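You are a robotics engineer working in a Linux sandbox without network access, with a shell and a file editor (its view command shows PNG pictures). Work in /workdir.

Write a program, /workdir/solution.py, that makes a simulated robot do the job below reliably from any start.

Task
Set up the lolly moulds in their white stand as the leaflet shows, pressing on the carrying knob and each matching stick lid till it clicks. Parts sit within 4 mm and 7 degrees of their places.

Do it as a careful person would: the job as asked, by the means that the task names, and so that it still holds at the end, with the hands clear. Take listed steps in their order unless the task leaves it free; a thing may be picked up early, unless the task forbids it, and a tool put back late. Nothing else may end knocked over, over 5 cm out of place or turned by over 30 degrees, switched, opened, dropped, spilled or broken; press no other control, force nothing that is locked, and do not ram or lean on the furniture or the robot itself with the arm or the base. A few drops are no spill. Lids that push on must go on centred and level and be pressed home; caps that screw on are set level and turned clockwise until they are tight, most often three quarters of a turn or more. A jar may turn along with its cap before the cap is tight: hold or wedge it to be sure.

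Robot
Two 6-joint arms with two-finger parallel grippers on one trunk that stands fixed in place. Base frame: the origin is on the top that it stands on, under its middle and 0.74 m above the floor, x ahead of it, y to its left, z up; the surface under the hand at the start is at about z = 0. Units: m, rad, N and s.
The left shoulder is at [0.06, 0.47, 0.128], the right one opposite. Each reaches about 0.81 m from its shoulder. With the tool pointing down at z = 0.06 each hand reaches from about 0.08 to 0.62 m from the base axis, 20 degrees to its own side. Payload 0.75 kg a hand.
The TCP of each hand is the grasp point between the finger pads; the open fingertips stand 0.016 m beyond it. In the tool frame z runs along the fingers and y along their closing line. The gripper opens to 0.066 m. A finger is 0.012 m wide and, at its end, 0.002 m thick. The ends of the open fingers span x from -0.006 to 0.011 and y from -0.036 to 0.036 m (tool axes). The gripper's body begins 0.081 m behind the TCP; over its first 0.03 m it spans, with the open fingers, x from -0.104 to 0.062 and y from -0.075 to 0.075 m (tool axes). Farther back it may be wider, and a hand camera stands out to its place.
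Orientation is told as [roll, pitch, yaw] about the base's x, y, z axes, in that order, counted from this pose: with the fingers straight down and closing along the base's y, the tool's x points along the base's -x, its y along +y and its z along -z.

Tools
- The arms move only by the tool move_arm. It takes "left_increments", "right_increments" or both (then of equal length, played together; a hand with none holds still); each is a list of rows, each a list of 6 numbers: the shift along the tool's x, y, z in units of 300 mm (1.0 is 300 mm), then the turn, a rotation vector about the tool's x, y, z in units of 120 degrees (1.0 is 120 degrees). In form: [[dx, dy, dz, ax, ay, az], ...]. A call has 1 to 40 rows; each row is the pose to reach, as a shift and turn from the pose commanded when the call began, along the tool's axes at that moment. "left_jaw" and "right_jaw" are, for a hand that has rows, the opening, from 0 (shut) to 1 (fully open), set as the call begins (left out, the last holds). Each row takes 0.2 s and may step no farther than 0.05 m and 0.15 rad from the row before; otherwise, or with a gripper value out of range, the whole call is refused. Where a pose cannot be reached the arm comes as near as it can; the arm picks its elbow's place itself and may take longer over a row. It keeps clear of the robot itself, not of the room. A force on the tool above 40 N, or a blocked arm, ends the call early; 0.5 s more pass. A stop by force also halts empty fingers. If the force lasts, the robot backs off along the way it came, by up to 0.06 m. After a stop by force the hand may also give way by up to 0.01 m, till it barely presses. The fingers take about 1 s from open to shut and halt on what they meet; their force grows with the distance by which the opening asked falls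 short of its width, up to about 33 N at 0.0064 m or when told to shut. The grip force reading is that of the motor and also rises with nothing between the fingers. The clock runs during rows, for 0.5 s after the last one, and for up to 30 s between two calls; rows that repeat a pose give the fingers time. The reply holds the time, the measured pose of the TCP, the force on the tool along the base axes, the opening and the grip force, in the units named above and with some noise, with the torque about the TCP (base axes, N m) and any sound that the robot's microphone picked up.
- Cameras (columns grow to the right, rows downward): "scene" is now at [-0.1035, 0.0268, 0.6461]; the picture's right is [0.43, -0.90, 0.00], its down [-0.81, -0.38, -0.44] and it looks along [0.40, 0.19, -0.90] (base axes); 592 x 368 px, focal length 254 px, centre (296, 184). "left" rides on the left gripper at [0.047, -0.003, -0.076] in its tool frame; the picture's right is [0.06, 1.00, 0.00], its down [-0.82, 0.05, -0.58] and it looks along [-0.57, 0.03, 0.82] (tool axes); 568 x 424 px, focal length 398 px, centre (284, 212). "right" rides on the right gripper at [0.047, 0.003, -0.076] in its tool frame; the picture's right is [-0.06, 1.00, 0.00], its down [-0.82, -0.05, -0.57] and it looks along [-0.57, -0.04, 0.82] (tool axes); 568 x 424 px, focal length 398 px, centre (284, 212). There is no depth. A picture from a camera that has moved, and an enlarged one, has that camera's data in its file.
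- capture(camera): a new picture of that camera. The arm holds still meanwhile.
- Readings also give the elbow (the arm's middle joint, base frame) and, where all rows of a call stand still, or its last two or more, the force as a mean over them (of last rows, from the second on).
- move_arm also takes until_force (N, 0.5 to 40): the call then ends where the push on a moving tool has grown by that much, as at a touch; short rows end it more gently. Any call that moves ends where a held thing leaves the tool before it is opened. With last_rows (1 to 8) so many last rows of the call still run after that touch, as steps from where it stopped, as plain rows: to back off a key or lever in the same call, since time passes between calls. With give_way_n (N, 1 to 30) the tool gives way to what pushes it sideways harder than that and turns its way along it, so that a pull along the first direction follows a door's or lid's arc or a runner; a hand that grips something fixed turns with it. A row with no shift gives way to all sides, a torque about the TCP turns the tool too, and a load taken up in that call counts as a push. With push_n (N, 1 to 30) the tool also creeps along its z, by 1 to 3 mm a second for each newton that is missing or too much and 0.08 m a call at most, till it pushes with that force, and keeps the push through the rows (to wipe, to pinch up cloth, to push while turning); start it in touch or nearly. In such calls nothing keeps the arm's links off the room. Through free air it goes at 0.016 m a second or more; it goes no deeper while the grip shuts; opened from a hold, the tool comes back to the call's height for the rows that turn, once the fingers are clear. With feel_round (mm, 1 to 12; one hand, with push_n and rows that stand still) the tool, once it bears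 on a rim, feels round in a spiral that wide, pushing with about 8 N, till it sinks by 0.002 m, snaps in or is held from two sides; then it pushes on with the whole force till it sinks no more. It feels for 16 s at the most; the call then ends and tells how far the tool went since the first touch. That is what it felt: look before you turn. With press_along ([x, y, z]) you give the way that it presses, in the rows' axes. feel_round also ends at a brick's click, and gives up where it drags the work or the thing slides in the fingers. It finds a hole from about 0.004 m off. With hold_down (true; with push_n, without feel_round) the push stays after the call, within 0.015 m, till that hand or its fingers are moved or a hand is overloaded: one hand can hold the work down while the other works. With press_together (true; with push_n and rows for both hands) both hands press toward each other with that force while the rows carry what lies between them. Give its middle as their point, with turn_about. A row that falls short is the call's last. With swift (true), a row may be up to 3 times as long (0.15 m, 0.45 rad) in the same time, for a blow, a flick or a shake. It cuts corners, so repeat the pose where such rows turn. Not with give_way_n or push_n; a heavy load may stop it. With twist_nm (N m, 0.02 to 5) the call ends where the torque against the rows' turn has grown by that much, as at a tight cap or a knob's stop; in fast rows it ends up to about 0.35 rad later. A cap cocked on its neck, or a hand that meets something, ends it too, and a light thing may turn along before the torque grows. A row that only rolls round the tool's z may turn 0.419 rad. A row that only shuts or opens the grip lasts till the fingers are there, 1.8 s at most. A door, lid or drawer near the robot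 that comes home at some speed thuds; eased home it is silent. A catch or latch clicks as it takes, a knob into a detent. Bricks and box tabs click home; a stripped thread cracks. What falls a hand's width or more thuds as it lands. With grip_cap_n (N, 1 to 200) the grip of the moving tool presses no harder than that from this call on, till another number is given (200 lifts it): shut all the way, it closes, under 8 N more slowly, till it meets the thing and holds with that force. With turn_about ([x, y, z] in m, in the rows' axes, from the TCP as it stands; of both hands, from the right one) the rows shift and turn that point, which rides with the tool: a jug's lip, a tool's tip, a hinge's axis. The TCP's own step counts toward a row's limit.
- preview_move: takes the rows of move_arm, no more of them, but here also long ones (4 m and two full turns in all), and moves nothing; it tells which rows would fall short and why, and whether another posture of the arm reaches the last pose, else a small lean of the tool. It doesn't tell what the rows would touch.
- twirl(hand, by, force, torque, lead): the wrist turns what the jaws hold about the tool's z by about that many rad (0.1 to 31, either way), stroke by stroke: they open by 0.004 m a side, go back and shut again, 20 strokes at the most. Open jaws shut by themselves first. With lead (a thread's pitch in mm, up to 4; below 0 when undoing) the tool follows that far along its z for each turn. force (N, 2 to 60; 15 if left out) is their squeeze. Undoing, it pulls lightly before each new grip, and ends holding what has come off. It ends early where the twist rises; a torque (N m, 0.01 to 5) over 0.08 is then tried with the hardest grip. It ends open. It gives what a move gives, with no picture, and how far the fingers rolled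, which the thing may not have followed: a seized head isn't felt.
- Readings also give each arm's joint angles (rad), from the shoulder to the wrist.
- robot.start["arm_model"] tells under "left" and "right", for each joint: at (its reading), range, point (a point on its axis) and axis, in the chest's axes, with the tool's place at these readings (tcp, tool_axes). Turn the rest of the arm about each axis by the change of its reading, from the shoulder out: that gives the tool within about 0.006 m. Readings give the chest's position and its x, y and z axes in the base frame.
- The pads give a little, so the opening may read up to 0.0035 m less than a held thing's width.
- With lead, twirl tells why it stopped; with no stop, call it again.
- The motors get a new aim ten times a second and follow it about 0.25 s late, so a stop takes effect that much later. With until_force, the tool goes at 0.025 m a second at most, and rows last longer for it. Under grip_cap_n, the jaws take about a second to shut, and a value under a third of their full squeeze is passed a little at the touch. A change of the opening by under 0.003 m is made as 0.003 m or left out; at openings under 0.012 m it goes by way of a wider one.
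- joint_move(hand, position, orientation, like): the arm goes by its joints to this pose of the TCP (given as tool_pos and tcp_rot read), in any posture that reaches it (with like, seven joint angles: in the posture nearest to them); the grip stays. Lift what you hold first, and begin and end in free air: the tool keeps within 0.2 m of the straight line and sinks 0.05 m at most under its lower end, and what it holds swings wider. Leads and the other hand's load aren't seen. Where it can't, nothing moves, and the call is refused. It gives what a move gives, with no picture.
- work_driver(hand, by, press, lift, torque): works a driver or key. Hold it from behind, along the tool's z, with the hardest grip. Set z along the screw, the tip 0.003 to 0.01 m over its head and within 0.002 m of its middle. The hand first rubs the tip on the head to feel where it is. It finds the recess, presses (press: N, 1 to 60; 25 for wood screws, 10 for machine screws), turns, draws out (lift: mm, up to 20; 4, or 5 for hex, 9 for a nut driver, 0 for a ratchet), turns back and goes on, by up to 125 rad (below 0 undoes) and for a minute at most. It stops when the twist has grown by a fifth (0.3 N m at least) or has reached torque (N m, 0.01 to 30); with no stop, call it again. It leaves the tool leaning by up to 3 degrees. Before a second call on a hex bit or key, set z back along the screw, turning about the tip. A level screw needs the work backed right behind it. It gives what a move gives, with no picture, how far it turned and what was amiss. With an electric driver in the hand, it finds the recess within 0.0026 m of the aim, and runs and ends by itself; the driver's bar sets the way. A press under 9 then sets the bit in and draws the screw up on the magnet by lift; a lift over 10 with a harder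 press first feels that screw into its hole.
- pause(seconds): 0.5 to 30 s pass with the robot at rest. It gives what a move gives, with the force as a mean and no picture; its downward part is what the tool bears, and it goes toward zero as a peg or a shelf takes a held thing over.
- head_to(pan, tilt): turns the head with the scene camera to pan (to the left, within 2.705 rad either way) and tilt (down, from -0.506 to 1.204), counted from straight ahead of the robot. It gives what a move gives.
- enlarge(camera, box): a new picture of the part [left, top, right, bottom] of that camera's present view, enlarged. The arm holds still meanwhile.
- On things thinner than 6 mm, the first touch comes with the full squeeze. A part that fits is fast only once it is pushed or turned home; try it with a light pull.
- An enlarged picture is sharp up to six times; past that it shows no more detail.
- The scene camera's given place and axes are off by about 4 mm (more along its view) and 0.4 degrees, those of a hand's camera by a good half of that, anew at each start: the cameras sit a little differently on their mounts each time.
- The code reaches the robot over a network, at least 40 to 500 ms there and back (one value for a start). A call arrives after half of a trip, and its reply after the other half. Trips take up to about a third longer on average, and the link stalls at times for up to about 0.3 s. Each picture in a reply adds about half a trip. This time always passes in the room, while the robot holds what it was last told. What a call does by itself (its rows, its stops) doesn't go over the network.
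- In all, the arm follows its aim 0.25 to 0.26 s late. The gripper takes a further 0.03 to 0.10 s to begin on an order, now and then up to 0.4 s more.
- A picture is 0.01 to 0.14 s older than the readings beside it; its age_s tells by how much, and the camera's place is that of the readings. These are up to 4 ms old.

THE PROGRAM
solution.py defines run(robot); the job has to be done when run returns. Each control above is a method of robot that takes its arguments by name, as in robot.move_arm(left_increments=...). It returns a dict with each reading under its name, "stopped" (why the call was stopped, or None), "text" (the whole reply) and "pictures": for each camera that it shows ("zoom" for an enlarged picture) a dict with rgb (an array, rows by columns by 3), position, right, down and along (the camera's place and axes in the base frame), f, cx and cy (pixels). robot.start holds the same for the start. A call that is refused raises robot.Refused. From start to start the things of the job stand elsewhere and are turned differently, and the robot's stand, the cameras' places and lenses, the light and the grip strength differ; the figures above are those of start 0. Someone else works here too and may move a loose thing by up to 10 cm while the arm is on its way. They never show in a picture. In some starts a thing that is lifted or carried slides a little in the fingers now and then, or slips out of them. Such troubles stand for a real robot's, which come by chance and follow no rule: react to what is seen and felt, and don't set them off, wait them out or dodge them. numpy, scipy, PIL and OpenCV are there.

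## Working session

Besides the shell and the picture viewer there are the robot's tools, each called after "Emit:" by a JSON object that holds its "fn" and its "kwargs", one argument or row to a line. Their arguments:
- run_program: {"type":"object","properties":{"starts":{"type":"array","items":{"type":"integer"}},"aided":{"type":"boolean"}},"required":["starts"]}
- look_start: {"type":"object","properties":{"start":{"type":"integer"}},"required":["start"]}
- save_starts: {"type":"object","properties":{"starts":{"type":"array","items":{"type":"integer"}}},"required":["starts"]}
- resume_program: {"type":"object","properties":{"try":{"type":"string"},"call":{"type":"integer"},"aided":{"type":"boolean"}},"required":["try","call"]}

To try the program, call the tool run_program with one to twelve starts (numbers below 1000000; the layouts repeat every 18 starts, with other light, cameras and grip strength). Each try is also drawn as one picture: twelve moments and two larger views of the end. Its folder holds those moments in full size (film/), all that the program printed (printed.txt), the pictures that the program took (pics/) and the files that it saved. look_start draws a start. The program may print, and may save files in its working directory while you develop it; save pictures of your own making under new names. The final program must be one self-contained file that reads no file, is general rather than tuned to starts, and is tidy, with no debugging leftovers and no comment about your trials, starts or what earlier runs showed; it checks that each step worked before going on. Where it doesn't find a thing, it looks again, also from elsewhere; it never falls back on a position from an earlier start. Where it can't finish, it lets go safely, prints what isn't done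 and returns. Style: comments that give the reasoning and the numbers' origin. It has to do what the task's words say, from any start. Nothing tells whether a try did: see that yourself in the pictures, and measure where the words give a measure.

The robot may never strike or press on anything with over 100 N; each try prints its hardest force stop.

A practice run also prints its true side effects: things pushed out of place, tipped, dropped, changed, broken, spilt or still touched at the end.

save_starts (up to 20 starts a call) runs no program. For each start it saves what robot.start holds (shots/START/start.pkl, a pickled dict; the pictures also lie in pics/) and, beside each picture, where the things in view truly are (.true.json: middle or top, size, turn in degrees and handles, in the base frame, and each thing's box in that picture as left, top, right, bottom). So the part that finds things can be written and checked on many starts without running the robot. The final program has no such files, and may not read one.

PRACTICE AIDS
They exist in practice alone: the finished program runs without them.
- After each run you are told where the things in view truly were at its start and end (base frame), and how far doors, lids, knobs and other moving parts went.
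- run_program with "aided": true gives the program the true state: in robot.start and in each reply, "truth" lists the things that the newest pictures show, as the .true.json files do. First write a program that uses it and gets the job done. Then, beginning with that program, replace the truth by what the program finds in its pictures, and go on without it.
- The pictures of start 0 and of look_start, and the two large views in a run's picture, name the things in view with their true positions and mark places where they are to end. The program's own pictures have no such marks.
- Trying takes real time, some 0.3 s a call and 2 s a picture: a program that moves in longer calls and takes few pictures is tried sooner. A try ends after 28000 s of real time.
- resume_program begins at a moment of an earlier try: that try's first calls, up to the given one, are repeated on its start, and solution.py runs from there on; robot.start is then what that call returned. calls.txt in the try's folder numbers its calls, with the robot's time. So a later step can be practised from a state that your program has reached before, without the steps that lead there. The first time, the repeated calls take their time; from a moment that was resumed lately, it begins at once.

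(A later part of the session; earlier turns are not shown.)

```bash
cd /workdir; cat src/p1_geom.py src/p2_shapes.py src/p3_view.py
```

```text
import collections
import contextlib
import functools
import heapq
import itertools

import cv2
import numpy as np
from scipy.spatial import ConvexHull
from scipy.spatial.transform import Rotation

MM = 0.001
DEG = np.pi / 180
X, Y, Z = np.eye(3)


# --------------------------------------------------------------------------------------
# Poses: 4 x 4 matrices that take a thing's own axes into the base frame
# --------------------------------------------------------------------------------------

def pose(rotation=np.eye(3), place=(0, 0, 0)):
    T = np.eye(4)
    T[:3, :3], T[:3, 3] = rotation, place
    return T


def shift(x, y, z):
    return pose(place=(x, y, z))


def turn(axis, angle=1.0):
    return pose(cv2.Rodrigues(np.asarray(axis, float) * angle)[0])


def inv(T):
    return pose(T[:3, :3].T, -T[:3, :3].T @ T[:3, 3])


def carry(T, points):
    return np.asarray(points) @ T[:3, :3].T + T[:3, 3]


def unit(v):
    return v / np.maximum(np.linalg.norm(v, axis=-1, keepdims=True), 1e-12)


def rotvec(R):
    return Rotation.from_matrix(R[:3, :3]).as_rotvec()


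def nudged(T, step):
    """T shifted by step[:3] and turned about its own origin by step[3:] (base axes)."""
    return pose(turn(step[3:])[:3, :3] @ T[:3, :3], T[:3, 3] + step[:3])


def between(A, B):
    """The step that nudges A into B."""
    return np.r_[B[:3, 3] - A[:3, 3], rotvec(B[:3, :3] @ A[:3, :3].T)]


def apart(A, B):
    """Distance and angle between two poses."""
    step = between(A, B)
    return np.linalg.norm(step[:3]), np.linalg.norm(step[3:])


def angle_between(a, b):
    return np.arccos(np.clip(np.dot(unit(a), unit(b)), -1, 1))


def yaw_of(T):
    return np.arctan2(T[1, 0], T[0, 0])


# --------------------------------------------------------------------------------------
# Shapes: unions of convex solids, with points along their edges for the edge fitter
# --------------------------------------------------------------------------------------

def along_segment(a, b, spacing):
    count = max(1, int(round(np.linalg.norm(b - a) / spacing)))
    return a + np.outer((np.arange(count) + 0.5) / count, b - a)


class Shape:
    """solids: point clouds, each standing for its convex hull. rims: (outline, depth) of
    level rims, anticlockwise about +z, that show as lines inside the silhouette. A depth is
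    the thickness of the plate round a hole: where its wall shows, the lower edge is the sharp one."""

    def __init__(self, solids, rims=(), spacing=2 * MM):
        self.corners = [np.asarray(points, float) for points in solids]
        self.spacing = spacing
        self.planes, edges = [], []
        for points in self.corners:
            hull = ConvexHull(points)
            self.planes.append(np.unique(hull.equations.round(7), axis=0))
            for i, j in ((i, j) for i, row in enumerate(hull.neighbors) for j in row if i < j):
                n1, n2 = hull.equations[i, :3], hull.equations[j, :3]
                if n1 @ n2 < 0.99995:
                    a, b = points[np.intersect1d(hull.simplices[i], hull.simplices[j])]
                    if np.linalg.norm(b - a) > 0.3 * spacing:
                        edges += [(p, unit(b - a), n1, n2) for p in along_segment(a, b, spacing)]
        self.edges = np.array(edges).reshape(-1, 4, 3)
        lines = [(p, unit(b - a), np.cross(Z, unit(b - a)), depth * Z)
                 for rim, depth in rims for a, b in zip(rim, np.roll(rim, -1, 0))
                 if np.linalg.norm(b - a) > 0.3 * spacing for p in along_segment(a, b, spacing)]
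        self.lines = np.array(lines).reshape(-1, 4, 3)
        everything = np.vstack(self.corners)
        self.middle = (everything.min(0) + everything.max(0)) / 2
        self.half = (everything.max(0) - everything.min(0)) / 2
        self.radius = np.linalg.norm(everything - self.middle, axis=1).max()

    def blocks(self, eye, points, reach=1.0, grow=0.0):
        """Which of the rays from the eye to the points (times reach) pass through the shape?"""
        hit = np.zeros(len(points), bool)
        rays = points - eye
        for planes in self.planes:
            start = planes[:, :3] @ eye + planes[:, 3] - grow
            slope = rays @ planes[:, :3].T
            cut = -start / np.where(np.abs(slope) < 1e-12, 1e-12, slope)
            enter = np.where(slope < 0, cut, 0).max(1)
            leave = np.where(slope >= 0, cut, reach).min(1)
            hit |= enter < np.minimum(leave, reach)
        return hit

    def distance(self, points):
        """Distance of points from the shape (a lower bound near corners; negative inside)."""
        return np.min([(points @ p[:, :3].T + p[:, 3]).max(-1) for p in self.planes], axis=0)

    def clearance(self, T, points, limit):
        """The least distance of points (base frame) from the shape at T, up to a limit."""
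        points = (points - T[:3, 3]) @ T[:3, :3]
        points = points[(np.abs(points - self.middle) < self.half + limit).all(1)]
        return min(self.distance(points).min(), limit) if len(points) else limit

    def outline(self, eye):
        """Points, tangents and outward directions of what an eye sees of the shape's edges,
        and which of them lie on the silhouette."""
        point, tangent, n1, n2 = self.edges.transpose(1, 0, 2)
        view = eye - point
        keep = ((n1 * view).sum(1) > 0) != ((n2 * view).sum(1) > 0)
        point, tangent, view = point[keep], tangent[keep], view[keep]
        out = unit(np.cross(tangent, view))
        out *= np.sign((out * (n1 + n2)[keep]).sum(1))[:, None]
        # A point is on the silhouette if a ray just beside it misses the whole shape.
        keep = ~self.blocks(eye, point + 0.7 * MM * out, reach=10.0)
        point, tangent, out = point[keep], tangent[keep], out[keep]
        on_silhouette = np.ones(len(point), bool)
        if len(self.lines):
            p, t, wall, depth = self.lines.transpose(1, 0, 2)
            o = unit(np.cross(t, eye - p))
            keep = ((unit(eye - p)[:, 2] > 0.15) & ~self.blocks(eye, p + 0.3 * MM * Z)
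                    & self.blocks(eye, p + 0.7 * MM * o, reach=10.0)
                    & self.blocks(eye, p - 0.7 * MM * o, reach=10.0))
            p = p - depth * (((eye - p) * wall).sum(1) > 0)[:, None]
            point, tangent = np.vstack([point, p[keep]]), np.vstack([tangent, t[keep]])
            out = np.vstack([out, o[keep]])
            on_silhouette = np.r_[on_silhouette, np.zeros(keep.sum(), bool)]
        return point, tangent, out, on_silhouette


def oblong(width, length, radius, z, facets=3, middle=(0, 0)):
    """A rectangle with rounded corners at height z, anticlockwise."""
    points = []
    for quarter, (sx, sy) in enumerate(((1, 1), (-1, 1), (-1, -1), (1, -1))):
        for k in range(facets + 1 if radius else 1):
            a = (quarter + k / facets) * np.pi / 2
            points.append((middle[0] + sx * (width / 2 - radius) + radius * np.cos(a),
                           middle[1] + sy * (length / 2 - radius) + radius * np.sin(a), z))
    return np.array(points)


def ring(radius, z, facets=24):
    a = np.arange(facets) * 2 * np.pi / facets
    return np.c_[radius * np.cos(a), radius * np.sin(a), np.full(facets, z)]


def box(xs, ys, zs):
    return np.array(list(itertools.product(xs, ys, zs)), float)


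def blade(thickness, profile):
    """A flat piece, thin along x; profile lists (half width, z)."""
    return np.array([(sx * thickness / 2, sy * w, z) for w, z in profile
                     for sx in (-1, 1) for sy in (-1, 1)])


# --------------------------------------------------------------------------------------
# The parts of the set, in mm, measured by fitting these models to enlarged pictures
# --------------------------------------------------------------------------------------

def slab(width, length, radius, z0, z1):
    return np.vstack([oblong(width, length, radius, z0), oblong(width, length, radius, z1)])


def in_mm(solids, rims=(), spacing=1.5):
    return Shape([s * MM for s in solids], [(r * MM, d * MM) for r, d in rims], spacing * MM)


# The stand: origin under its middle, x along the rows. Its floor's edge is too dark to
# show, so the model has only the floor's upper face.
FLOOR_Z, DECK_Z, STUD_Z = 6 * MM, 50 * MM, 63 * MM
SLOTS = [(50 * column, 43 * row) for row in (1, -1) for column in (-1, 0, 1)]
STAND = in_mm([slab(168, 156, 11, 44.5, 50), slab(168, 156, 11, 5.3, 6.2),
               np.vstack([ring(6, 50, 16), ring(6, 62, 16), ring(5, 63, 16)]),
               box((-79, -75), (-70, 70), (6, 45)), box((75, 79), (-70, 70), (6, 45))],
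              [(oblong(24.7, 48.5, 0, 50, middle=slot), 5.5) for slot in SLOTS]
              + [(oblong(168, 156, 11, 50), 0)], spacing=2.5)

# A mould: origin in the middle of its bottom, thin along x. Its top all but fills a slot.
MOULD_H = 85 * MM
MOULD = in_mm([np.vstack([oblong(24, 48, 5, 85), oblong(20.5, 45.3, 6, 0)])],
              [(oblong(24, 48, 5, 85), 0), (oblong(20, 44, 4, 85), 0)])

# A lid: origin in the middle of its plate's underside, z towards the handle, thin along x.
# The solids are plate, plug, stick and handle.
LID = in_mm([slab(30, 54, 8, 0, 3.5), slab(16.3, 40, 3, -7, 0),
             blade(3.3, [(5.3, 0), (5.3, -52.5), (2, -58.2)]),
             blade(11.4, [(8, 3.5), (10.8, 35.8), (8.9, 42.7), (4.3, 45.6), (0, 45.8)])])

# The knob: origin in the middle of its foot, which has the hole for the stud.
KNOB_PROFILE = [(13.3, 0), (13.3, 4.8), (10, 15), (8, 78.8), (14, 86), (14, 98), (9.2, 103)]
KNOB = in_mm([np.vstack([ring(*a), ring(*b)]) for a, b in zip(KNOB_PROFILE, KNOB_PROFILE[1:])])

# The wooden drying holder: top, floor and end walls. Lids stand in it or poke into its open sides.
HOLDER = in_mm([slab(72, 276, 4, 62, 70), slab(72, 276, 4, 0, 8),
                box((-33, 33), (-138, -130), (8, 62)), box((-33, 33), (130, 138), (8, 62))],
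               [(oblong(72, 276, 4, 70), 0)], spacing=4)

# A leaflet: an A3 sheet that leans back on a steeper prop. Its section, x away from the reader:
LEAFLET_SECTION = np.array([(-96.5, 0), (38.5, 265), (96.5, 0)])
LEAFLET = in_mm([np.vstack([box((x - 0.5, x + 0.5), (-210, 210), [z]) for x, z in LEAFLET_SECTION[k:k + 2]])
                 for k in (0, 1)], spacing=8)


def skin(corners, spacing):
    """Points all over the hull of the corners."""
    points = []
    for a, b, c in corners[ConvexHull(corners).simplices]:
        n = int(max(np.linalg.norm(b - a), np.linalg.norm(c - a)) / spacing * 1.5) + 1
        points += [a + (b - a) * i / n + (c - a) * j / n for i in range(n + 1) for j in range(n + 1 - i)]
    points = np.vstack([corners, points])
    return points[np.unique(np.round(points / spacing), axis=0, return_index=True)[1]]


def lying(shape, tilted, foot=0.0):
    """The shape's pose when it is tilted so, with its middle over the origin."""
    x, y, _ = carry(tilted, shape.middle)
    return shift(-x, -y, foot - carry(tilted, np.vstack(shape.corners))[:, 2].min()) @ tilted


def resting(shape, tilted, period, foot=0.0):
    """One way to rest, at every 10 degrees of yaw up to the shape's symmetry."""
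    return [turn(Z, yaw * DEG) @ lying(shape, tilted, foot) for yaw in range(0, period, 10)]


class Kind:
    """rests: the poses to look for; rare_rests: those after a fall. slack: how far (m, rad) a
    true rest may differ in height and tilt; things that lie may lean on a neighbour."""

    def __init__(self, name, shape, slack=None, rests=(), rare_rests=()):
        self.name, self.shape, self.slack = name, shape, slack
        self.rests, self.rare_rests = list(rests), list(rare_rests)
        self.skin = np.vstack([skin(corners, shape.radius / 14) for corners in shape.corners])
        self.rests_on_mat = [T for T in self.rests + self.rare_rests if carry(T, self.skin)[:, 2].min() < 3 * MM]


LEVEL = np.eye(4)
stand_kind = Kind("stand", STAND, (0.1 * MM, 0.1 * DEG), resting(STAND, LEVEL, 180, foot=5.3 * MM))
holder_kind = Kind("holder", HOLDER, (0.3 * MM, 0.3 * DEG), resting(HOLDER, LEVEL, 180))
knob_kind = Kind("knob", KNOB, (1.0 * MM, 1.5 * DEG), resting(KNOB, turn(Y, 90 * DEG), 360),
                 [lying(KNOB, LEVEL)])
mould_kind = Kind("mould", MOULD, (0.3 * MM, 0.5 * DEG), resting(MOULD, LEVEL, 180),
                  resting(MOULD, turn(Y, 91 * DEG), 360) + resting(MOULD, turn(X, 91 * DEG), 360))
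# A lid lies on its plate and handle with the stick in the air, or stands in the drying holder.
# After a fall it may rest on its stick instead of its handle, and on an end of its plate.
lid_kind = Kind("lid", LID, (2.0 * MM, 6 * DEG),
                resting(LID, turn(Y, 102 * DEG), 360) + resting(LID, LEVEL, 180, foot=12 * MM),
                sum((resting(LID, turn(axis, tilt * DEG), 360) for axis, tilt in ((X, 113), (X, 67), (Y, 77))), []))


# --------------------------------------------------------------------------------------
# The hand, in mm along the tool's axes, from the robot's data and from pictures of it
# --------------------------------------------------------------------------------------

FULL_GAP, FINGERTIP = 66 * MM, 16 * MM
FINGERS = {s: in_mm([np.vstack([box((-2.1, 7.9), (0, 1.7 * s), [16.1]),
                                box((-24, 20), (6 * s, 28.5 * s), [-45])])], spacing=1.0)
           for s in (1, -1)}
JAWS = {s: [FINGERS[s].corners[0], box((-26, 24), (3 * s, 34 * s), (-81, -45)) * MM] for s in (1, -1)}
HAND_BODY = [corners * MM for corners in (
    box((-22, 22), (-75, 75), (-125, -81)),     # the rail of the jaws
    box((-35, 35), (-25, 25), (-235, -81)),     # motor and wrist
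    box((-104, -25), (-23, 23), (-150, -85)),   # the bracket on the far side from the camera
    box((36, 62), (-12, 12), (-97, -72)))]      # the camera
FOREARM_SHAPE = in_mm([box((-30, 30), (-45, 45), (-30, 330))], spacing=50)
JAW_SKIN = {s: np.vstack([skin(JAWS[s][0], 4 * MM), skin(JAWS[s][1], 7 * MM)]) for s in (1, -1)}
BODY_SKIN = np.vstack([skin(corners, 9 * MM) for corners in HAND_BODY])


@functools.cache
def hand_points(gap):
    return np.vstack([JAW_SKIN[s] + s * gap / 2 * Y for s in (1, -1)] + [BODY_SKIN])


@functools.cache
def hand_shape(gap):
    return Shape([corners + s * gap / 2 * Y for s in (1, -1) for corners in JAWS[s]] + HAND_BODY, spacing=0.05)


# --------------------------------------------------------------------------------------
# Pictures: colour classes, and fitting a shape's edges to them
# --------------------------------------------------------------------------------------

def ramp(x, zero, one):
    return np.clip((x - zero) / (one - zero), 0, 1)


def sample(image, uv):
    """The image at picture points (pixel k has its middle at k + 0.5)."""
    uv = (np.asarray(uv) - 0.5).astype(np.float32)
    flat = uv.reshape(-1, uv.shape[-2], 2)
    got = cv2.remap(image, flat[..., 0], flat[..., 1], cv2.INTER_LINEAR,
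                    borderMode=cv2.BORDER_REPLICATE)
    return got.reshape(uv.shape[:-1] + image.shape[2:])


def camera_pose(picture):
    axes = np.c_[picture["right"], picture["down"], picture["along"]]
    return pose(Rotation.from_matrix(axes).as_matrix(), picture["position"])


def colour_ratios(rgb):
    """The logs of red and of blue over green, and green. The 6 keeps grain in the dark from
    looking like colour."""
    logs = np.log(rgb + 6.0)
    return logs[..., 0] - logs[..., 1], logs[..., 2] - logs[..., 1], rgb[..., 1]


def mat_tone(picture):
    """The commonest colour on the top in the head's picture: that of the mat which covers it."""
    view = View(picture, "scene", (0, 0, 100))
    x, y, _ = view.on_level(np.indices(view.size).T, 0.0).transpose(2, 0, 1)
    tones = np.dstack(colour_ratios(view.rgb))[(np.abs(x - 0.3) < 0.2) & (np.abs(y - 0.1) < 0.42)]
    alike = [(np.abs(tones - tone) < (0.04, 0.06, 0.2 * tone[2])).all(1) for tone in tones[::len(tones) // 200]]
    return np.median(tones[max(alike, key=np.sum)], axis=0)


class View:
    """A picture with its camera. The mat serves as the grey card against colour casts: tone is
    its colour_ratios as they are expected, and last as this camera last saw them. A view is live
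    while the arms stand as it shows them; read and gap are those of the arm that carries the camera."""

    def __init__(self, picture, name, tone, last=None):
        self.name, self.T = name, camera_pose(picture)
        self.live, self.read, self.gap = True, None, None
        self.f, self.centre = picture["f"], np.array([picture["cx"], picture["cy"]])
        self.rgb = cv2.GaussianBlur(picture["rgb"].astype(np.float32), (0, 0), 0.7)
        self.size = np.array(self.rgb.shape[1::-1])
        red, blue, green = colour_ratios(self.rgb)
        lit = (green > 0.6 * tone[2]) & (green < 1.7 * tone[2])
        for _ in range(2):
            r, b = red - tone[0], blue - tone[1]
            mat = lit & (r > -0.18) & (r < 0.1) & (np.abs(b) < 0.2) & (r + b < 0.12)  # not white in shadow
            if mat.mean() < 0.12:
                tone = tone if last is None else last
                break
            tone = [float(np.median(channel[mat])) for channel in (red, blue, green)]
        self.tone = tone
        # Log colour ratios against white; the mat lies at (-0.16, -0.12) from it.
        self.red, self.blue = red - tone[0] - 0.16, blue - tone[1] - 0.12
        self.light = self.rgb.max(2) / tone[2]
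        self.maps = {}

    @property
    def eye(self):
        return self.T[:3, 3]

    def colour(self, name):
        """How surely each pixel has this colour, from 0 to 1. The limits lie in the gaps
        between the clusters that the things form in the plane of the two ratios."""
        if name not in self.maps:
            r, b, v = self.red, self.blue, self.light
            yellow_side = 0.14 - 0.12 * b - r
            shaded = self.name != "scene"  # a hand casts its shadow on what its camera sees
            rule = {
                "pink": lambda: ramp(r, 0.10, 0.22) * ramp(b, -0.10, -0.02) * ramp(v, 0.35, 0.5),
                "teal": lambda: ramp(r, -0.25, -0.38) * ramp(b, -0.40, -0.28),
                "yellow": lambda: ramp(b, -0.38, -0.58) * ramp(yellow_side, -0.03, 0.03),
                # Glossy walls mirror the white stand, and then keep only a tinge of their colour.
                "pale pink": lambda: np.maximum(self.colour("pink"), ramp(r, 0.03, 0.07) * ramp(b, -0.10, -0.04)),
                "pale teal": lambda: np.maximum(self.colour("teal"), ramp(-r, 0.02, 0.06) * ramp(b, -0.09, -0.04)),
                "pale yellow": lambda: np.maximum(self.colour("yellow"), ramp(-b, 0.03, 0.20) * ramp(r, -0.03, 0.01)),
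                "wood": lambda: ramp(r, 0.06, 0.14) * ramp(b, -0.08, -0.16)
                * np.maximum(ramp(yellow_side, 0.03, -0.03), ramp(b, -0.45, -0.3)),
                "white": lambda: ramp(np.abs(r), 0.17, 0.11) * ramp(np.abs(b), 0.24, 0.14)
                * np.maximum(ramp(v, 1.15, 1.6), shaded * ramp(v, 0.5, 0.8) * ramp(r, -0.1, -0.05)),
                "mat": lambda: ramp(np.abs(r + 0.16), 0.13, 0.08) * ramp(np.abs(b + 0.16), 0.24, 0.16)
                * ramp(v, 1.9, 1.6),
                "black": lambda: ramp(v, 0.85, 0.6) * ramp(r, -0.13, -0.07) * ramp(r, 0.35, 0.22)
                * ramp(b, -0.45, -0.3),
            }[name]
            self.maps[name] = rule().astype(np.float32)
        return self.maps[name]

    def depth(self, points):
        return (np.asarray(points) - self.eye) @ self.T[:3, 2]

    def project(self, points):
        local = (np.asarray(points) - self.eye) @ self.T[:3, :3]
        return self.centre + self.f * local[..., :2] / np.maximum(local[..., 2:], 1e-4)

    def shows(self, points, margin=0):
        uv = self.project(points)
        return (self.depth(points) > 0.015) & (uv > margin).all(-1) & (uv < self.size - margin).all(-1)

    def on_level(self, uv, z):
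        """Where the rays of picture points meet the level z."""
        uv = np.asarray(uv, float)
        rays = np.concatenate([(uv - self.centre) / self.f, np.ones(uv.shape[:-1] + (1,))], -1)
        rays = rays @ self.T[:3, :3].T
        return self.eye + rays * ((z - self.eye[2]) / np.minimum(rays[..., 2:], -1e-3))

    def silhouette(self, shape, T, corner=(0, 0), size=None, scale=1.0):
        size = self.size if size is None else size
        mask = np.zeros((int(size[1]), int(size[0])), np.uint8)
        for points in shape.corners:
            points = carry(T, points)
            points = points[self.depth(points) > 0.01]
            if len(points) > 2:
                uv = np.clip((self.project(points) - corner) * scale - 0.5, -2e4, 2e4)
                cv2.fillConvexPoly(mask, cv2.convexHull((uv * 16).astype(np.int32)), 1, shift=4)
        return mask


def find_edges(view, shape, T, colour, reach, covers):
    """Looks to both sides of the shape's expected edges, up to reach (m), for the picture's.
    Gives the shape's points, the picture normals, the found places, their weights, and which
    of them lie on the silhouette."""
    point, tangent, out, on_silhouette = shape.outline(carry(inv(T), view.eye))
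    world = carry(T, point)
    keep = view.shows(world, 3)
    for cover in covers:
        if keep.any():
            local = inv(cover.pose())
            keep[keep] = ~cover.shape.blocks(carry(local, view.eye), carry(local, world[keep]), grow=1 * MM)
    if keep.sum() < 4:
        return None
    point, world, on_silhouette = point[keep], world[keep], on_silhouette[keep]
    uv = view.project(world)
    way = unit(view.project(world + 1e-4 * tangent[keep] @ T[:3, :3].T) - uv)
    normal = way[:, ::-1] * (1, -1)
    normal *= np.sign(((view.project(world + 1e-4 * out[keep] @ T[:3, :3].T) - uv) * normal).sum(1))[:, None]

    span = np.clip(reach * view.f / np.median(view.depth(world)), 2.0, 45.0)
    steps = np.arange(-int(span) - 3, int(span) + 4)
    line = uv[:, None] + steps[None, :, None] * normal[:, None]
    rgb = sum(sample(view.rgb, line + k * way[:, None]) for k in (-1, 0, 1)) / 3
    change = np.linalg.norm(rgb[:, 4:-2] - rgb[:, 2:-4], axis=2)
    own = sample(view.colour(colour), line)
    inside, outside = np.maximum(own[:, :-6], own[:, 1:-5]), np.minimum(own[:, 6:], own[:, 5:-1])
    # A silhouette has the thing's colour inside and, as a rule, another outside.
    likely = np.where(on_silhouette[:, None], (0.03 + inside) * (1.15 - outside),
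                      np.maximum(own[:, :-6], own[:, 6:]))
    peak = np.zeros(change.shape, bool)
    peak[:, 1:-1] = (change[:, 1:-1] >= change[:, :-2]) & (change[:, 1:-1] > change[:, 2:])
    clear = ramp(change, 3, 22) * likely * peak
    offsets = steps[3:-3]
    best = (clear * change ** 0.3 * np.exp(-0.5 * (offsets / (0.7 * span)) ** 2)).argmax(1)
    rows, best = np.arange(len(best)), np.clip(best, 1, len(offsets) - 2)
    before, top, after = (change[rows, best + k] for k in (-1, 0, 1))
    fine = np.clip(0.5 * (before - after) / np.minimum(before - 2 * top + after, -1e-6), -0.5, 0.5)
    places = uv + (offsets[best] + fine)[:, None] * normal
    return point, normal, places, np.minimum(clear[rows, best], 1), on_silhouette


class Fit:
    """T: the pose. seen: the length of edge that was matched. share: that as a part of the
    length which should show. info: what the pictures tell about the pose."""

    def __init__(self, T, seen=0.0, share=0.0, info=np.zeros((6, 6))):
        self.T, self.seen, self.share, self.info = T, seen, share, info


def fit(view, shape, T, colour, prior, covers=(), about=None):
    """The pose near T whose edges best match the view. prior is the information held
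    beforehand, about the pose 'about' (T if left out); covers are the things in the way."""
    about, swell = T if about is None else about, 0.0
    for reach in (6 * MM, 3.5 * MM, 2 * MM, 1 * MM):
        edges = find_edges(view, shape, T, colour, reach, covers)
        if edges is None:
            return Fit(T)
        point, normal, place, clarity, on_silhouette = edges
        for tolerance in reach * np.array([1.0, 0.6, 0.4]):
            world = carry(T, point)
            uv, pixel = view.project(world), view.depth(world) / view.f
            misfit = (((uv - place) * normal).sum(1) + swell * on_silhouette) * pixel
            limit = np.maximum(tolerance, 1.2 * pixel)
            # Neighbouring points err alike, so each counts as good to 0.7 mm or a pixel only.
            weight = clarity / (1 + (misfit / limit) ** 2) ** 2 / np.maximum(0.7 * MM, pixel) ** 2
            push = np.c_[normal, -((uv - view.centre) * normal).sum(1) / view.f] @ view.T[:3, :3].T
            # Blur makes a silhouette swell or shrink by half a pixel: the seventh unknown.
            slope = np.c_[push, np.cross(world - T[:3, 3], push), on_silhouette * pixel]
            info, pull = slope.T @ (slope * weight[:, None]), -slope.T @ (misfit * weight)
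            info[6, 6] += 1 / 0.5 ** 2
            pull -= np.r_[prior @ between(about, T), swell / 0.5 ** 2]
            step = np.linalg.solve(info + np.pad(prior, (0, 1)), pull)
            T, swell = nudged(T, step[:6]), swell + step[6]
    matched = (np.abs(misfit) < 1.5 * limit) & (clarity > 0.1)
    info = info[:6, :6] - np.outer(info[:6, 6], info[6, :6]) / info[6, 6]
    return Fit(T, matched.sum() * shape.spacing, matched.mean(), info)
```

```bash
cd /workdir; cat src/p5_world.py
```

```text
# --------------------------------------------------------------------------------------
# Searching a picture for a part by its silhouette
# --------------------------------------------------------------------------------------

PITCH = 2 * MM  # the size of a pixel, at the part, in which silhouettes are compared


def covered(view, things, corner=(0, 0), size=None, scale=1.0):
    size = view.size if size is None else size
    mask = np.zeros((int(size[1]), int(size[0])), np.uint8)
    for thing in things:
        mask |= view.silhouette(thing.shape, thing.pose(), corner, size, scale)
    return mask


def grown(mask, pixels):
    return cv2.dilate(mask, np.ones((2 * pixels + 1,) * 2, np.uint8))


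def surroundings(mask):
    """The band from 2 to 12 mm outside a silhouette."""
    return grown(mask, 6) - grown(mask, 1)


Support = collections.namedtuple("Support", "shown own mat around")


class Patch:
    """The picture round a point, at PITCH, as a map of where a colour speaks for a part (+1)
    and where the bare mat speaks against it (-1). What is covered or unseen says nothing."""

    def __init__(self, view, colour, point, radius, covers):
        self.view, self.point = view, point
        self.scale = view.depth(point) / view.f / PITCH
        self.half = int(radius / PITCH)
        self.uv = view.project(point)
        self.corner = self.uv - self.half / self.scale
        self.size = (2 * self.half, 2 * self.half)
        grid = self.corner + (np.dstack(np.meshgrid(*[np.arange(2 * self.half)] * 2)) + 0.5) / self.scale
        own, mat = (sample(view.colour(name), grid) for name in (colour, "mat"))
        alike, unlike = (covered(view, [thing for thing in covers if (thing.colour == colour) == same],
                                 self.corner, self.size, self.scale) > 0 for same in (True, False))
        self.open = ((grid > 0) & (grid < view.size)).all(2) & ~alike & ~(unlike & (own < 0.5))
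        self.own, self.mat = own * self.open, mat * self.open
        self.vote = 1.3 * self.own - 0.7 * self.mat - 0.3 * self.open.astype(np.float32)

    def support(self, shape, T):
        """The parts of the silhouette that show at all, that have the colour, and that are mat,
        and the part of its surroundings that has the colour too."""
        mask = self.view.silhouette(shape, T, self.corner, self.size, self.scale)
        return Support(*(layer[where].sum() / max(where.sum(), 1) for layer, where in (
            (self.open, mask > 0), (self.own, mask > 0), (self.mat, mask > 0), (self.own, surroundings(mask) > 0))))

    def slide(self, shape, T):
        """The best place, on its level, for the shape turned as in T: score and pose."""
        mask = self.view.silhouette(shape, T, self.corner, self.size, self.scale)
        if not mask.any():
            return 0.0, T
        rim = surroundings(mask)
        x, y, w, h = cv2.boundingRect(rim | mask)
        inner, rim = (layer[y:y + h, x:x + w] / np.float32(max(layer.sum(), 1)) for layer in (mask, rim))
        # Where the colour runs on past the outline, the silhouette is only part of something.
        score = cv2.matchTemplate(self.vote, inner, cv2.TM_CCORR) - cv2.matchTemplate(self.own, rim, cv2.TM_CCORR)
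        _, best, _, at = cv2.minMaxLoc(score)
        moved = self.view.on_level(self.uv + (np.array(at) - (x, y)) / self.scale, self.point[2])
        return best, shift(*(moved - self.point)) @ T


def candidates(view, shape, rests, colour, covers):
    """Rest poses whose silhouettes suit the picture, as (score, pose), best first. Silhouettes
    change with the line of sight, so they are drawn anew for each cell that shows the colour."""
    cell = 0.06
    free = view.colour(colour) * (1 - grown(covered(view, [t for t in covers if t.colour == colour]), 2))
    rows, columns = np.nonzero(cv2.erode(free, np.ones((2, 2), np.uint8)) > 0.5)
    points = view.on_level(np.c_[columns, rows] + 0.5, 0.03)
    points = points[on_table(points)]
    cells, which = np.unique(np.round(points[:, :2] / cell), axis=0, return_inverse=True)
    found = []
    for k in range(len(cells)):
        inside = points[which.ravel() == k]
        if len(inside) * (view.depth(inside[0]) / view.f) ** 2 < (14 * MM) ** 2:
            continue
        patch = Patch(view, colour, inside.mean(0), shape.radius + 0.045, covers)
        if patch.mat.mean() < 0.1 or patch.own.sum() < 0.2 * (shape.radius / PITCH) ** 2:
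            continue  # a wall or a leaflet, or too little of the colour
        trials = []
        for rest in rests:
            patch.point = view.on_level(patch.uv, carry(rest, shape.middle)[2])
            trials.append(patch.slide(shape, shift(*patch.point[:2], 0) @ rest))
        trials.sort(key=lambda trial: -trial[0])
        found += [(score, T) for score, T in trials[:8] if score > 0.25]
    distinct = []
    for score, T in sorted(found, key=lambda trial: -trial[0]):
        if all(d > 0.012 or a > 25 * DEG for d, a in (apart(T, other) for _, other in distinct)):
            distinct.append((score, T))
    return distinct


# --------------------------------------------------------------------------------------
# The world: one Kalman filter over the joints' offsets, the cameras' mounts and the parts
# --------------------------------------------------------------------------------------

UNKNOWNS = 6 * 24  # two arms, three cameras, four fingers, the holder and fourteen parts


def lever(arm):
    """Takes a shift and turn at one point to those at a point that lies 'arm' from it."""
    return np.block([[np.eye(3), np.cross(arm, np.eye(3))], [np.zeros((3, 3)), np.eye(3)]])


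def variance(place, angle, axes=np.eye(3)):
    """The covariance for these standard deviations (m, rad) along the given axes."""
    both = np.kron(np.eye(2), axes)
    return both @ np.diag(np.r_[np.broadcast_to(place, 3), np.broadcast_to(angle, 3)] ** 2) @ both.T


class Body:
    """Anything whose pose T, in the axes of its carrier, the filter estimates."""

    def __init__(self, world, T=LEVEL, carrier=None):
        self.rows = slice(6 * len(world.bodies), 6 * len(world.bodies) + 6)
        self.T, self.carrier = T, carrier
        world.bodies.append(self)

    def pose(self):
        return self.T if self.carrier is None else self.carrier.pose() @ self.T

    def slope(self, point):
        """How each unknown shifts and turns the body, taken at a point that rides on it."""
        J, axes = np.zeros((6, UNKNOWNS)), np.eye(3)
        if self.carrier is not None:
            J, axes = self.carrier.slope(point), self.carrier.pose()[:3, :3]
        J[:, self.rows] = lever(point - self.pose()[:3, 3]) @ np.kron(np.eye(2), axes)
        return J

    def correct(self, step):
        self.T = nudged(self.T, step)


class Tool(Body):
    """The true tool: the joints stand where they read, plus offsets that stay all but constant."""

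    def __init__(self, world, side):
        super().__init__(world)
        self.side, self.read, self.offset = side, np.zeros(6), np.zeros(6)

    def pose(self):
        return chain(self.side, self.read + self.offset)[0]

    def slope(self, point):
        J = np.zeros((6, UNKNOWNS))
        J[:, self.rows] = lever(point - self.pose()[:3, 3]) @ jacobian(self.side, self.read + self.offset)
        return J

    def correct(self, step):
        self.offset = self.offset + step


class Thing(Body):
    """A part of the set, or a finger. T is None while its place isn't known."""

    def __init__(self, world, kind, colour, T=None, carrier=None):
        super().__init__(world, T, carrier)
        self.kind, self.shape, self.colour = kind, kind.shape, colour
        self.former = None  # its last known pose
        self.failed = []    # the (side, grip) of picks that went wrong
        self.steps = 0      # handovers and attempts to put it in since it was picked up
        self.missed = 0     # checks in a row that didn't show it in the hand
        self.layings = 0    # how often it has been laid down again

    def __str__(self):
        return f"{self.colour} {self.kind.name}"

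    def middle(self):
        return carry(self.pose(), self.shape.middle)

    def placed(self):
        return self.T is not None and (not self.seated() or self.carrier.placed())

    def seated(self):
        return isinstance(self.carrier, Thing)

    def hue(self):
        return "pale " + self.colour if self.kind is mould_kind and self.carrier else self.colour

    def loose(self):
        return self.carrier is None and self.kind not in (stand_kind, holder_kind)

    def correct(self, step):
        if self.T is not None:
            super().correct(step)

    def play(self):
        """How far it may have been shifted unnoticed, or can move in its seat, in its carrier's axes."""
        if self.kind.name == "finger":
            return np.zeros((6, 6))
        if self.seated() and self.kind is mould_kind:  # it can tip about the deck
            L = lever((FLOOR_Z - DECK_Z) * Z)
            return L @ variance(0.4 * MM, (1.2 * DEG, 1.6 * DEG, 0.7 * DEG)) @ L.T
        if self.seated():
            return variance(0.6 * MM, 0.9 * DEG)
        if self.carrier is not None:  # it can slide between the pads and swing about them
            L = lever(self.T[:3, 3])
            swing = (1.2, 7, 1.5) if self.kind is mould_kind else (3, 7, 5)  # flat walls lie square to them
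            return L @ variance((4 * MM, 1 * MM, 4 * MM), np.array(swing) * DEG) @ L.T
        rise, tilt = self.kind.slack
        return variance((5 * MM, 5 * MM, rise), (tilt, tilt, 6 * DEG))


class Limb:
    """A hand or forearm, as something that hides things from the other cameras."""

    colour = "black"

    def __init__(self, shape, T):
        self.shape, self.T = shape, T

    def pose(self):
        return self.T

    def middle(self):
        return carry(self.T, self.shape.middle)


def on_table(points):
    """The part of the top that the arms reach."""
    return (points[..., 0] > -0.06) & (points[..., 0] < 0.72) & (np.abs(points[..., 1]) < 0.68)


class World:
    def __init__(self, start):
        self.bodies, self.P = [], np.zeros((UNKNOWNS, UNKNOWNS))
        self.relief = Relief()
        self.tools, self.cameras, self.fingers, self.mounts = {}, {"scene": Body(self)}, {}, {}
        for side in SHOULDER:
            tool = self.tools[side] = Tool(self, side)
            self.mounts[side] = inv(read_pose(start, side)) @ camera_pose(start["pictures"][side])
            self.cameras[side] = Body(self, self.mounts[side], tool)
            self.fingers[side] = {s: Thing(self, Kind("finger", FINGERS[s]), "black", LEVEL, tool)
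                                  for s in (1, -1)}
        self.stand, self.knob = Thing(self, stand_kind, "white"), Thing(self, knob_kind, "white")
        self.holder = Thing(self, holder_kind, "wood")
        self.things = [self.stand, self.holder, self.knob] + [
            Thing(self, kind, colour) for kind in (mould_kind, lid_kind)
            for colour in ("teal", "yellow", "pink") for _ in range(2)]

    def doubt_all(self):
        """The errors that the robot's data give for its joints and cameras."""
        self.P[:] = 0
        for name, camera in self.cameras.items():
            size = 1.0 if name == "scene" else 0.6
            self.loosen(camera, size ** 2 * variance((4 * MM, 4 * MM, 6 * MM), 0.4 * DEG, camera.T[:3, :3]))
        for tool in self.tools.values():
            self.loosen(tool, np.diag(np.array([1, 1.5, 1.5, 2.5, 2.5, 3]) * DEG) ** 2)
        for thing in self.known():
            self.loosen(thing, thing.play() + variance((0.05, 0.05, 0), 0))

    def loosen(self, body, covariance):
        self.P[body.rows, body.rows] += covariance

    def drift(self, side):
        """The offsets differ by about 0.05 degrees from posture to posture."""
        self.loosen(self.tools[side], np.eye(6) * (0.05 * DEG) ** 2)

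    def put(self, thing, T, carrier=None, covariance=None):
        """Starts a thing's estimate afresh at T (base frame; None if it is lost)."""
        thing.former = thing.pose() if thing.placed() else thing.former
        thing.T, thing.carrier = T if carrier is None else inv(carrier.pose()) @ T, carrier
        self.P[thing.rows] = self.P[:, thing.rows] = 0
        self.loosen(thing, thing.play() if covariance is None else covariance)

    def known(self):
        return [thing for thing in self.things if thing.placed()]

    def enter(self, view):
        """Puts the arm of a hand's camera where it stood for this view, and the view where it truly was."""
        if view.name in self.tools:
            self.tools[view.name].read = view.read
            self.set_gap(view.name, view.gap)
        view.T = self.cameras[view.name].pose()

    def set_gap(self, side, gap):
        for s, finger in self.fingers[side].items():
            finger.T = shift(0, s * gap / 2, 0)

    def covers(self, view, thing=None, point=None):
        """What may hide the thing at the point (or anything) in this view."""
        others = self.known()
        for side, tool in self.tools.items():
            if side == view.name:
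                others += self.fingers[side].values()
            elif view.live:
                q = tool.read + tool.offset
                T, points, _ = chain(side, q)
                others += [Limb(hand_shape(round(2 * self.fingers[side][1].T[1, 3], 3)), T),
                           Limb(FOREARM_SHAPE, pose(about_z(q[0]) @ about_y(q[1] + q[2]), points[2]))]
        if thing is None:
            return others
        way, reach = unit(point - view.eye), thing.shape.radius + 0.01
        return [other for other in others if other is not thing
                and np.linalg.norm(np.cross(other.middle() - view.eye, way)) < other.shape.radius + reach]

    def support(self, view, thing, T):
        """As Patch.support, for the thing at T."""
        middle = carry(T, thing.shape.middle)
        if view.depth(middle) < 0.03:
            return Support(0, 0, 0, 0)
        covers = [other for other in self.covers(view, thing, middle)
                  if other.colour != thing.colour or view.depth(other.middle()) < view.depth(middle) + 0.02]
        return Patch(view, thing.colour, middle, 1.4 * thing.shape.radius, covers).support(thing.shape, T)

    def sight(self, view, thing):
        """Measures a known thing in a view and corrects everything by it. Gives the fit, or
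        None if too little of the thing was found there."""
        T, middle = thing.pose(), thing.middle()
        if not view.shows(middle, -60):
            return None
        H = thing.slope(T[:3, 3]) - self.cameras[view.name].slope(T[:3, 3])
        # Even a perfect fit errs by a third of a pixel, and by what the shape leaves out. In
        # the thing's apparent size, that is an error of depth.
        sideways, ray = 0.15 * MM + 0.3 * view.depth(middle) / view.f, middle - view.eye
        floor = variance(sideways, sideways / thing.shape.radius)
        floor[:3, :3] += np.outer(ray, ray) * (2 * sideways / thing.shape.radius) ** 2
        tight = H @ self.P @ H.T + floor
        # A seated part can't shift, and a glimpse from the head is too little to tell that a held one has.
        bound = thing.seated() or thing.carrier and view.name == "scene" and self.support(view, thing, T).shown < 0.5
        loose = tight + H[:, thing.rows] @ thing.play() @ H[:, thing.rows].T * (not bound)
        covers = self.covers(view, thing, middle)
        starts, least, across = [T], 0.45, view.T[:3, :2]
        doubt = np.sqrt(np.trace(across.T @ tight[:3, :3] @ across))
        if doubt > 5 * MM and thing.carrier is None and (view.live or view.name in self.tools):
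            patch = Patch(view, thing.colour, middle, thing.shape.radius + 0.015 + 2.5 * doubt, covers)
            starts.append(patch.slide(thing.shape, T)[1])
            least = 0.45 if view.live else 0.75  # in the survey, such a match places the camera for all others
        found = max((fit(view, thing.shape, start, thing.hue(), np.linalg.inv(loose), covers, about=T)
                     for start in starts), key=lambda found: found.share * found.seen)
        shown, own, mat, _ = self.support(view, thing, found.T)
        if found.seen < 0.04 or found.share < least or mat > 0.2 * shown or own < 0.4 * shown:
            return None

        # The fit was free to follow a thing that had shifted. If it agrees with the filter
        # (chi-square with six degrees of freedom), the thing is taken to have stayed.
        evidence = (np.linalg.inv(loose) + found.info) @ between(T, found.T)
        after = {stayed: np.linalg.inv(np.linalg.inv(S) + found.info)
                 for stayed, S in ((True, tight), (False, loose))}
        stayed = bool(evidence @ (after[False] - after[True]) @ evidence < 30)
        if not stayed:
            # It may also have strayed to a neighbour's edges, so a shift has to explain clearly more.
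            held = fit(view, thing.shape, T, thing.hue(), np.linalg.inv(tight), covers)
            if held.share > found.share - 0.12:
                found, stayed = held, True
                evidence = (np.linalg.inv(tight) + found.info) @ between(T, found.T)
                after[True] = np.linalg.inv(np.linalg.inv(tight) + found.info)
            else:
                self.loosen(thing, thing.play())
        before = tight if stayed else loose
        gain = self.P @ H.T @ np.linalg.inv(before)
        step = gain @ after[stayed] @ evidence
        self.P -= gain @ (before - after[stayed]) @ gain.T
        for body in self.bodies:
            body.correct(step[body.rows])
        view.T = self.cameras[view.name].pose()
        return found

    def tell_ends(self, view, mould):
        """Which end of a lying mould is the open one shows only from close by, in its taper."""
        T, middle = mould.pose(), mould.middle()
        if T[2, 2] < 0.5 and view.shows(middle, -60) and view.depth(middle) < 0.22:
            covers, prior = self.covers(view, mould, middle), np.linalg.inv(mould.play())
            same, other = (fit(view, MOULD, P, mould.colour, prior, covers)
                           for P in (T, T @ shift(0, 0, MOULD_H) @ turn(Y, np.pi)))
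            if other.share > max(same.share + 0.1, 0.7) and other.seen > 0.1:
                self.put(mould, other.T)

    def observe(self, view, things):
        """Sights the things, those first that show best, and gives the fits by thing."""
        self.enter(view)
        for thing in things:
            if thing.kind is mould_kind and thing.loose():
                self.tell_ends(view, thing)
        order = sorted(things, key=lambda thing: (thing.seated(), np.linalg.norm(
            view.project(thing.middle()) - view.size * (0.5, 0.3)) / thing.shape.radius))
        fits = {thing: self.sight(view, thing) for thing in order}
        return {thing: found for thing, found in fits.items() if found}

    def refutes(self, view, thing):
        """Does the view show the bare mat where the thing should be?"""
        shown, own, mat, _ = self.support(view, thing, thing.pose())
        return mat > 0.12 and mat > 0.35 * shown and mat > own

    def regain(self, views, thing):
        """Seeks a held part that has slid or swung between the pads, in views from different
        sides, since glare or a finger can mislead in any one. True if it has been found to have."""
        tool, votes, covers = thing.carrier.pose(), {}, {}
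        for view in views:
            self.enter(view)
            covers[view] = [other for other in self.covers(view) if other is not thing]
            patch = Patch(view, thing.colour, tool[:3, 3], thing.shape.radius + 0.05, covers[view])
            votes[patch] = 2 * patch.own - patch.open

        def agreement(T):
            """The area (m2) of the silhouettes that has the part's colour, less that which hasn't."""
            return sum((vote * patch.view.silhouette(thing.shape, T, patch.corner, patch.size, patch.scale)).sum()
                       for patch, vote in votes.items()) * PITCH ** 2

        def fitted(T, prior):
            fits = []
            for view in views:
                fits.append(fit(view, thing.shape, T, thing.hue(), prior + sum(f.info for f in fits), covers[view]))
                T = fits[-1].T
            share = np.average([f.share for f in fits], weights=[0.01 + f.seen / max(f.share, 0.1) for f in fits])
            return share + agreement(T) / area, share, sum(f.seen for f in fits), T

        trials = [tool @ shift(x, 0, z) @ turn(Y, swing * DEG) @ thing.T @ turn(Z, roll * DEG)
                  for x, z in box((-8, 0, 8), (-14, -7, 0, 7, 14), [0])[:, :2] * MM for swing in range(-108, 109, 9)
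                  for roll in ((0, -24, 24) if thing.kind is lid_kind else (0,))]
        trials.sort(key=agreement)
        area, axes = max(agreement(trials[-1]), (15 * MM) ** 2), np.kron(np.eye(2), tool[:3, :3])
        tight = variance(1 * MM, 1 * DEG)
        loose = np.linalg.inv(axes @ thing.play() @ axes.T + tight)
        # A change has to explain clearly more than none. A large one has to explain more than a small
        # one, and match half a part's outline (0.16 m): a few scraps of edge will fit anything.
        stayed, near = fitted(thing.pose(), np.linalg.inv(tight)), fitted(thing.pose(), loose)
        far = max((fitted(T, loose) for T in trials[-6:]), key=lambda found: found[0])
        score, share, _, T = far if far[0] > near[0] + 0.1 and far[2] > 0.16 else near
        if share < 0.55 or score < stayed[0] + 0.1:
            return False
        self.put(thing, T, thing.carrier)
        for view in views:
            self.observe(view, [thing])
        return True

    def search(self, view, others=(), rare=False):
        """Looks in a view for the things whose places aren't known. The other views must
        not refute a find; that rules out the pictures of parts on the leaflet."""
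        self.enter(view)
        for (kind, colour), alike in itertools.groupby(self.things, lambda t: (t.kind, t.colour)):
            lost = [thing for thing in alike if thing.T is None]
            if not lost:
                continue
            finds, thing, prior = [], lost[0], np.linalg.inv(lost[0].play())
            rests = kind.rests + (kind.rare_rests if rare else [])
            for _, T in candidates(view, kind.shape, rests, colour, self.covers(view))[:10]:
                if thing is self.stand and thing.former is not None and T[:3, 0] @ thing.former[:3, 0] < 0:
                    T = T @ turn(Z, np.pi)
                thing.T = T  # for the moment, so that what it carries counts as cover
                found = fit(view, kind.shape, T, colour, prior, self.covers(view, thing, thing.middle()))
                shown, own, mat, around = self.support(view, thing, found.T)
                thing.T = None
                if (found.share > 0.55 and shown > 0.4 and own > 0.6 * shown and mat < 0.12 * shown
                        and around < (0.18 if kind is knob_kind else 0.4)):
                    finds.append(found)
            for found in sorted(finds, key=lambda f: -f.share * f.seen):
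                if lost and self.plausible(lost[0], found.T, view, others):
                    self.put(lost.pop(0), found.T)

    def plausible(self, thing, T, view, others):
        inner = carry(T, np.array([corners.mean(0) for corners in thing.shape.corners]))
        if any(other.shape.distance(carry(inv(other.pose()), inner)).min() < 1 * MM
               for other in self.known() if other is not self.holder):
            return False
        if any(LEAFLET.blocks(carry(inv(L), view.eye), carry(inv(L), inner)).all() for L in self.relief.leaflets):
            return False
        against = False
        for other in others:
            self.enter(other)
            shown, _, mat, _ = self.support(other, thing, T)
            against |= mat > 0.15 and mat > 0.4 * shown
        self.enter(view)
        return not against

    def calibrate(self, views):
        """The filter is linearised where it stands, at first some degrees off, so the survey
        is gone through twice."""
        for _ in range(2):
            self.doubt_all()
            for view in views:
                if view.name in self.tools:
                    self.drift(view.name)
                    self.observe(view, self.fingers[view.name].values())
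                fits = self.observe(view, self.known())
                self.observe(view, [thing for thing in self.known() if thing not in fits])
```

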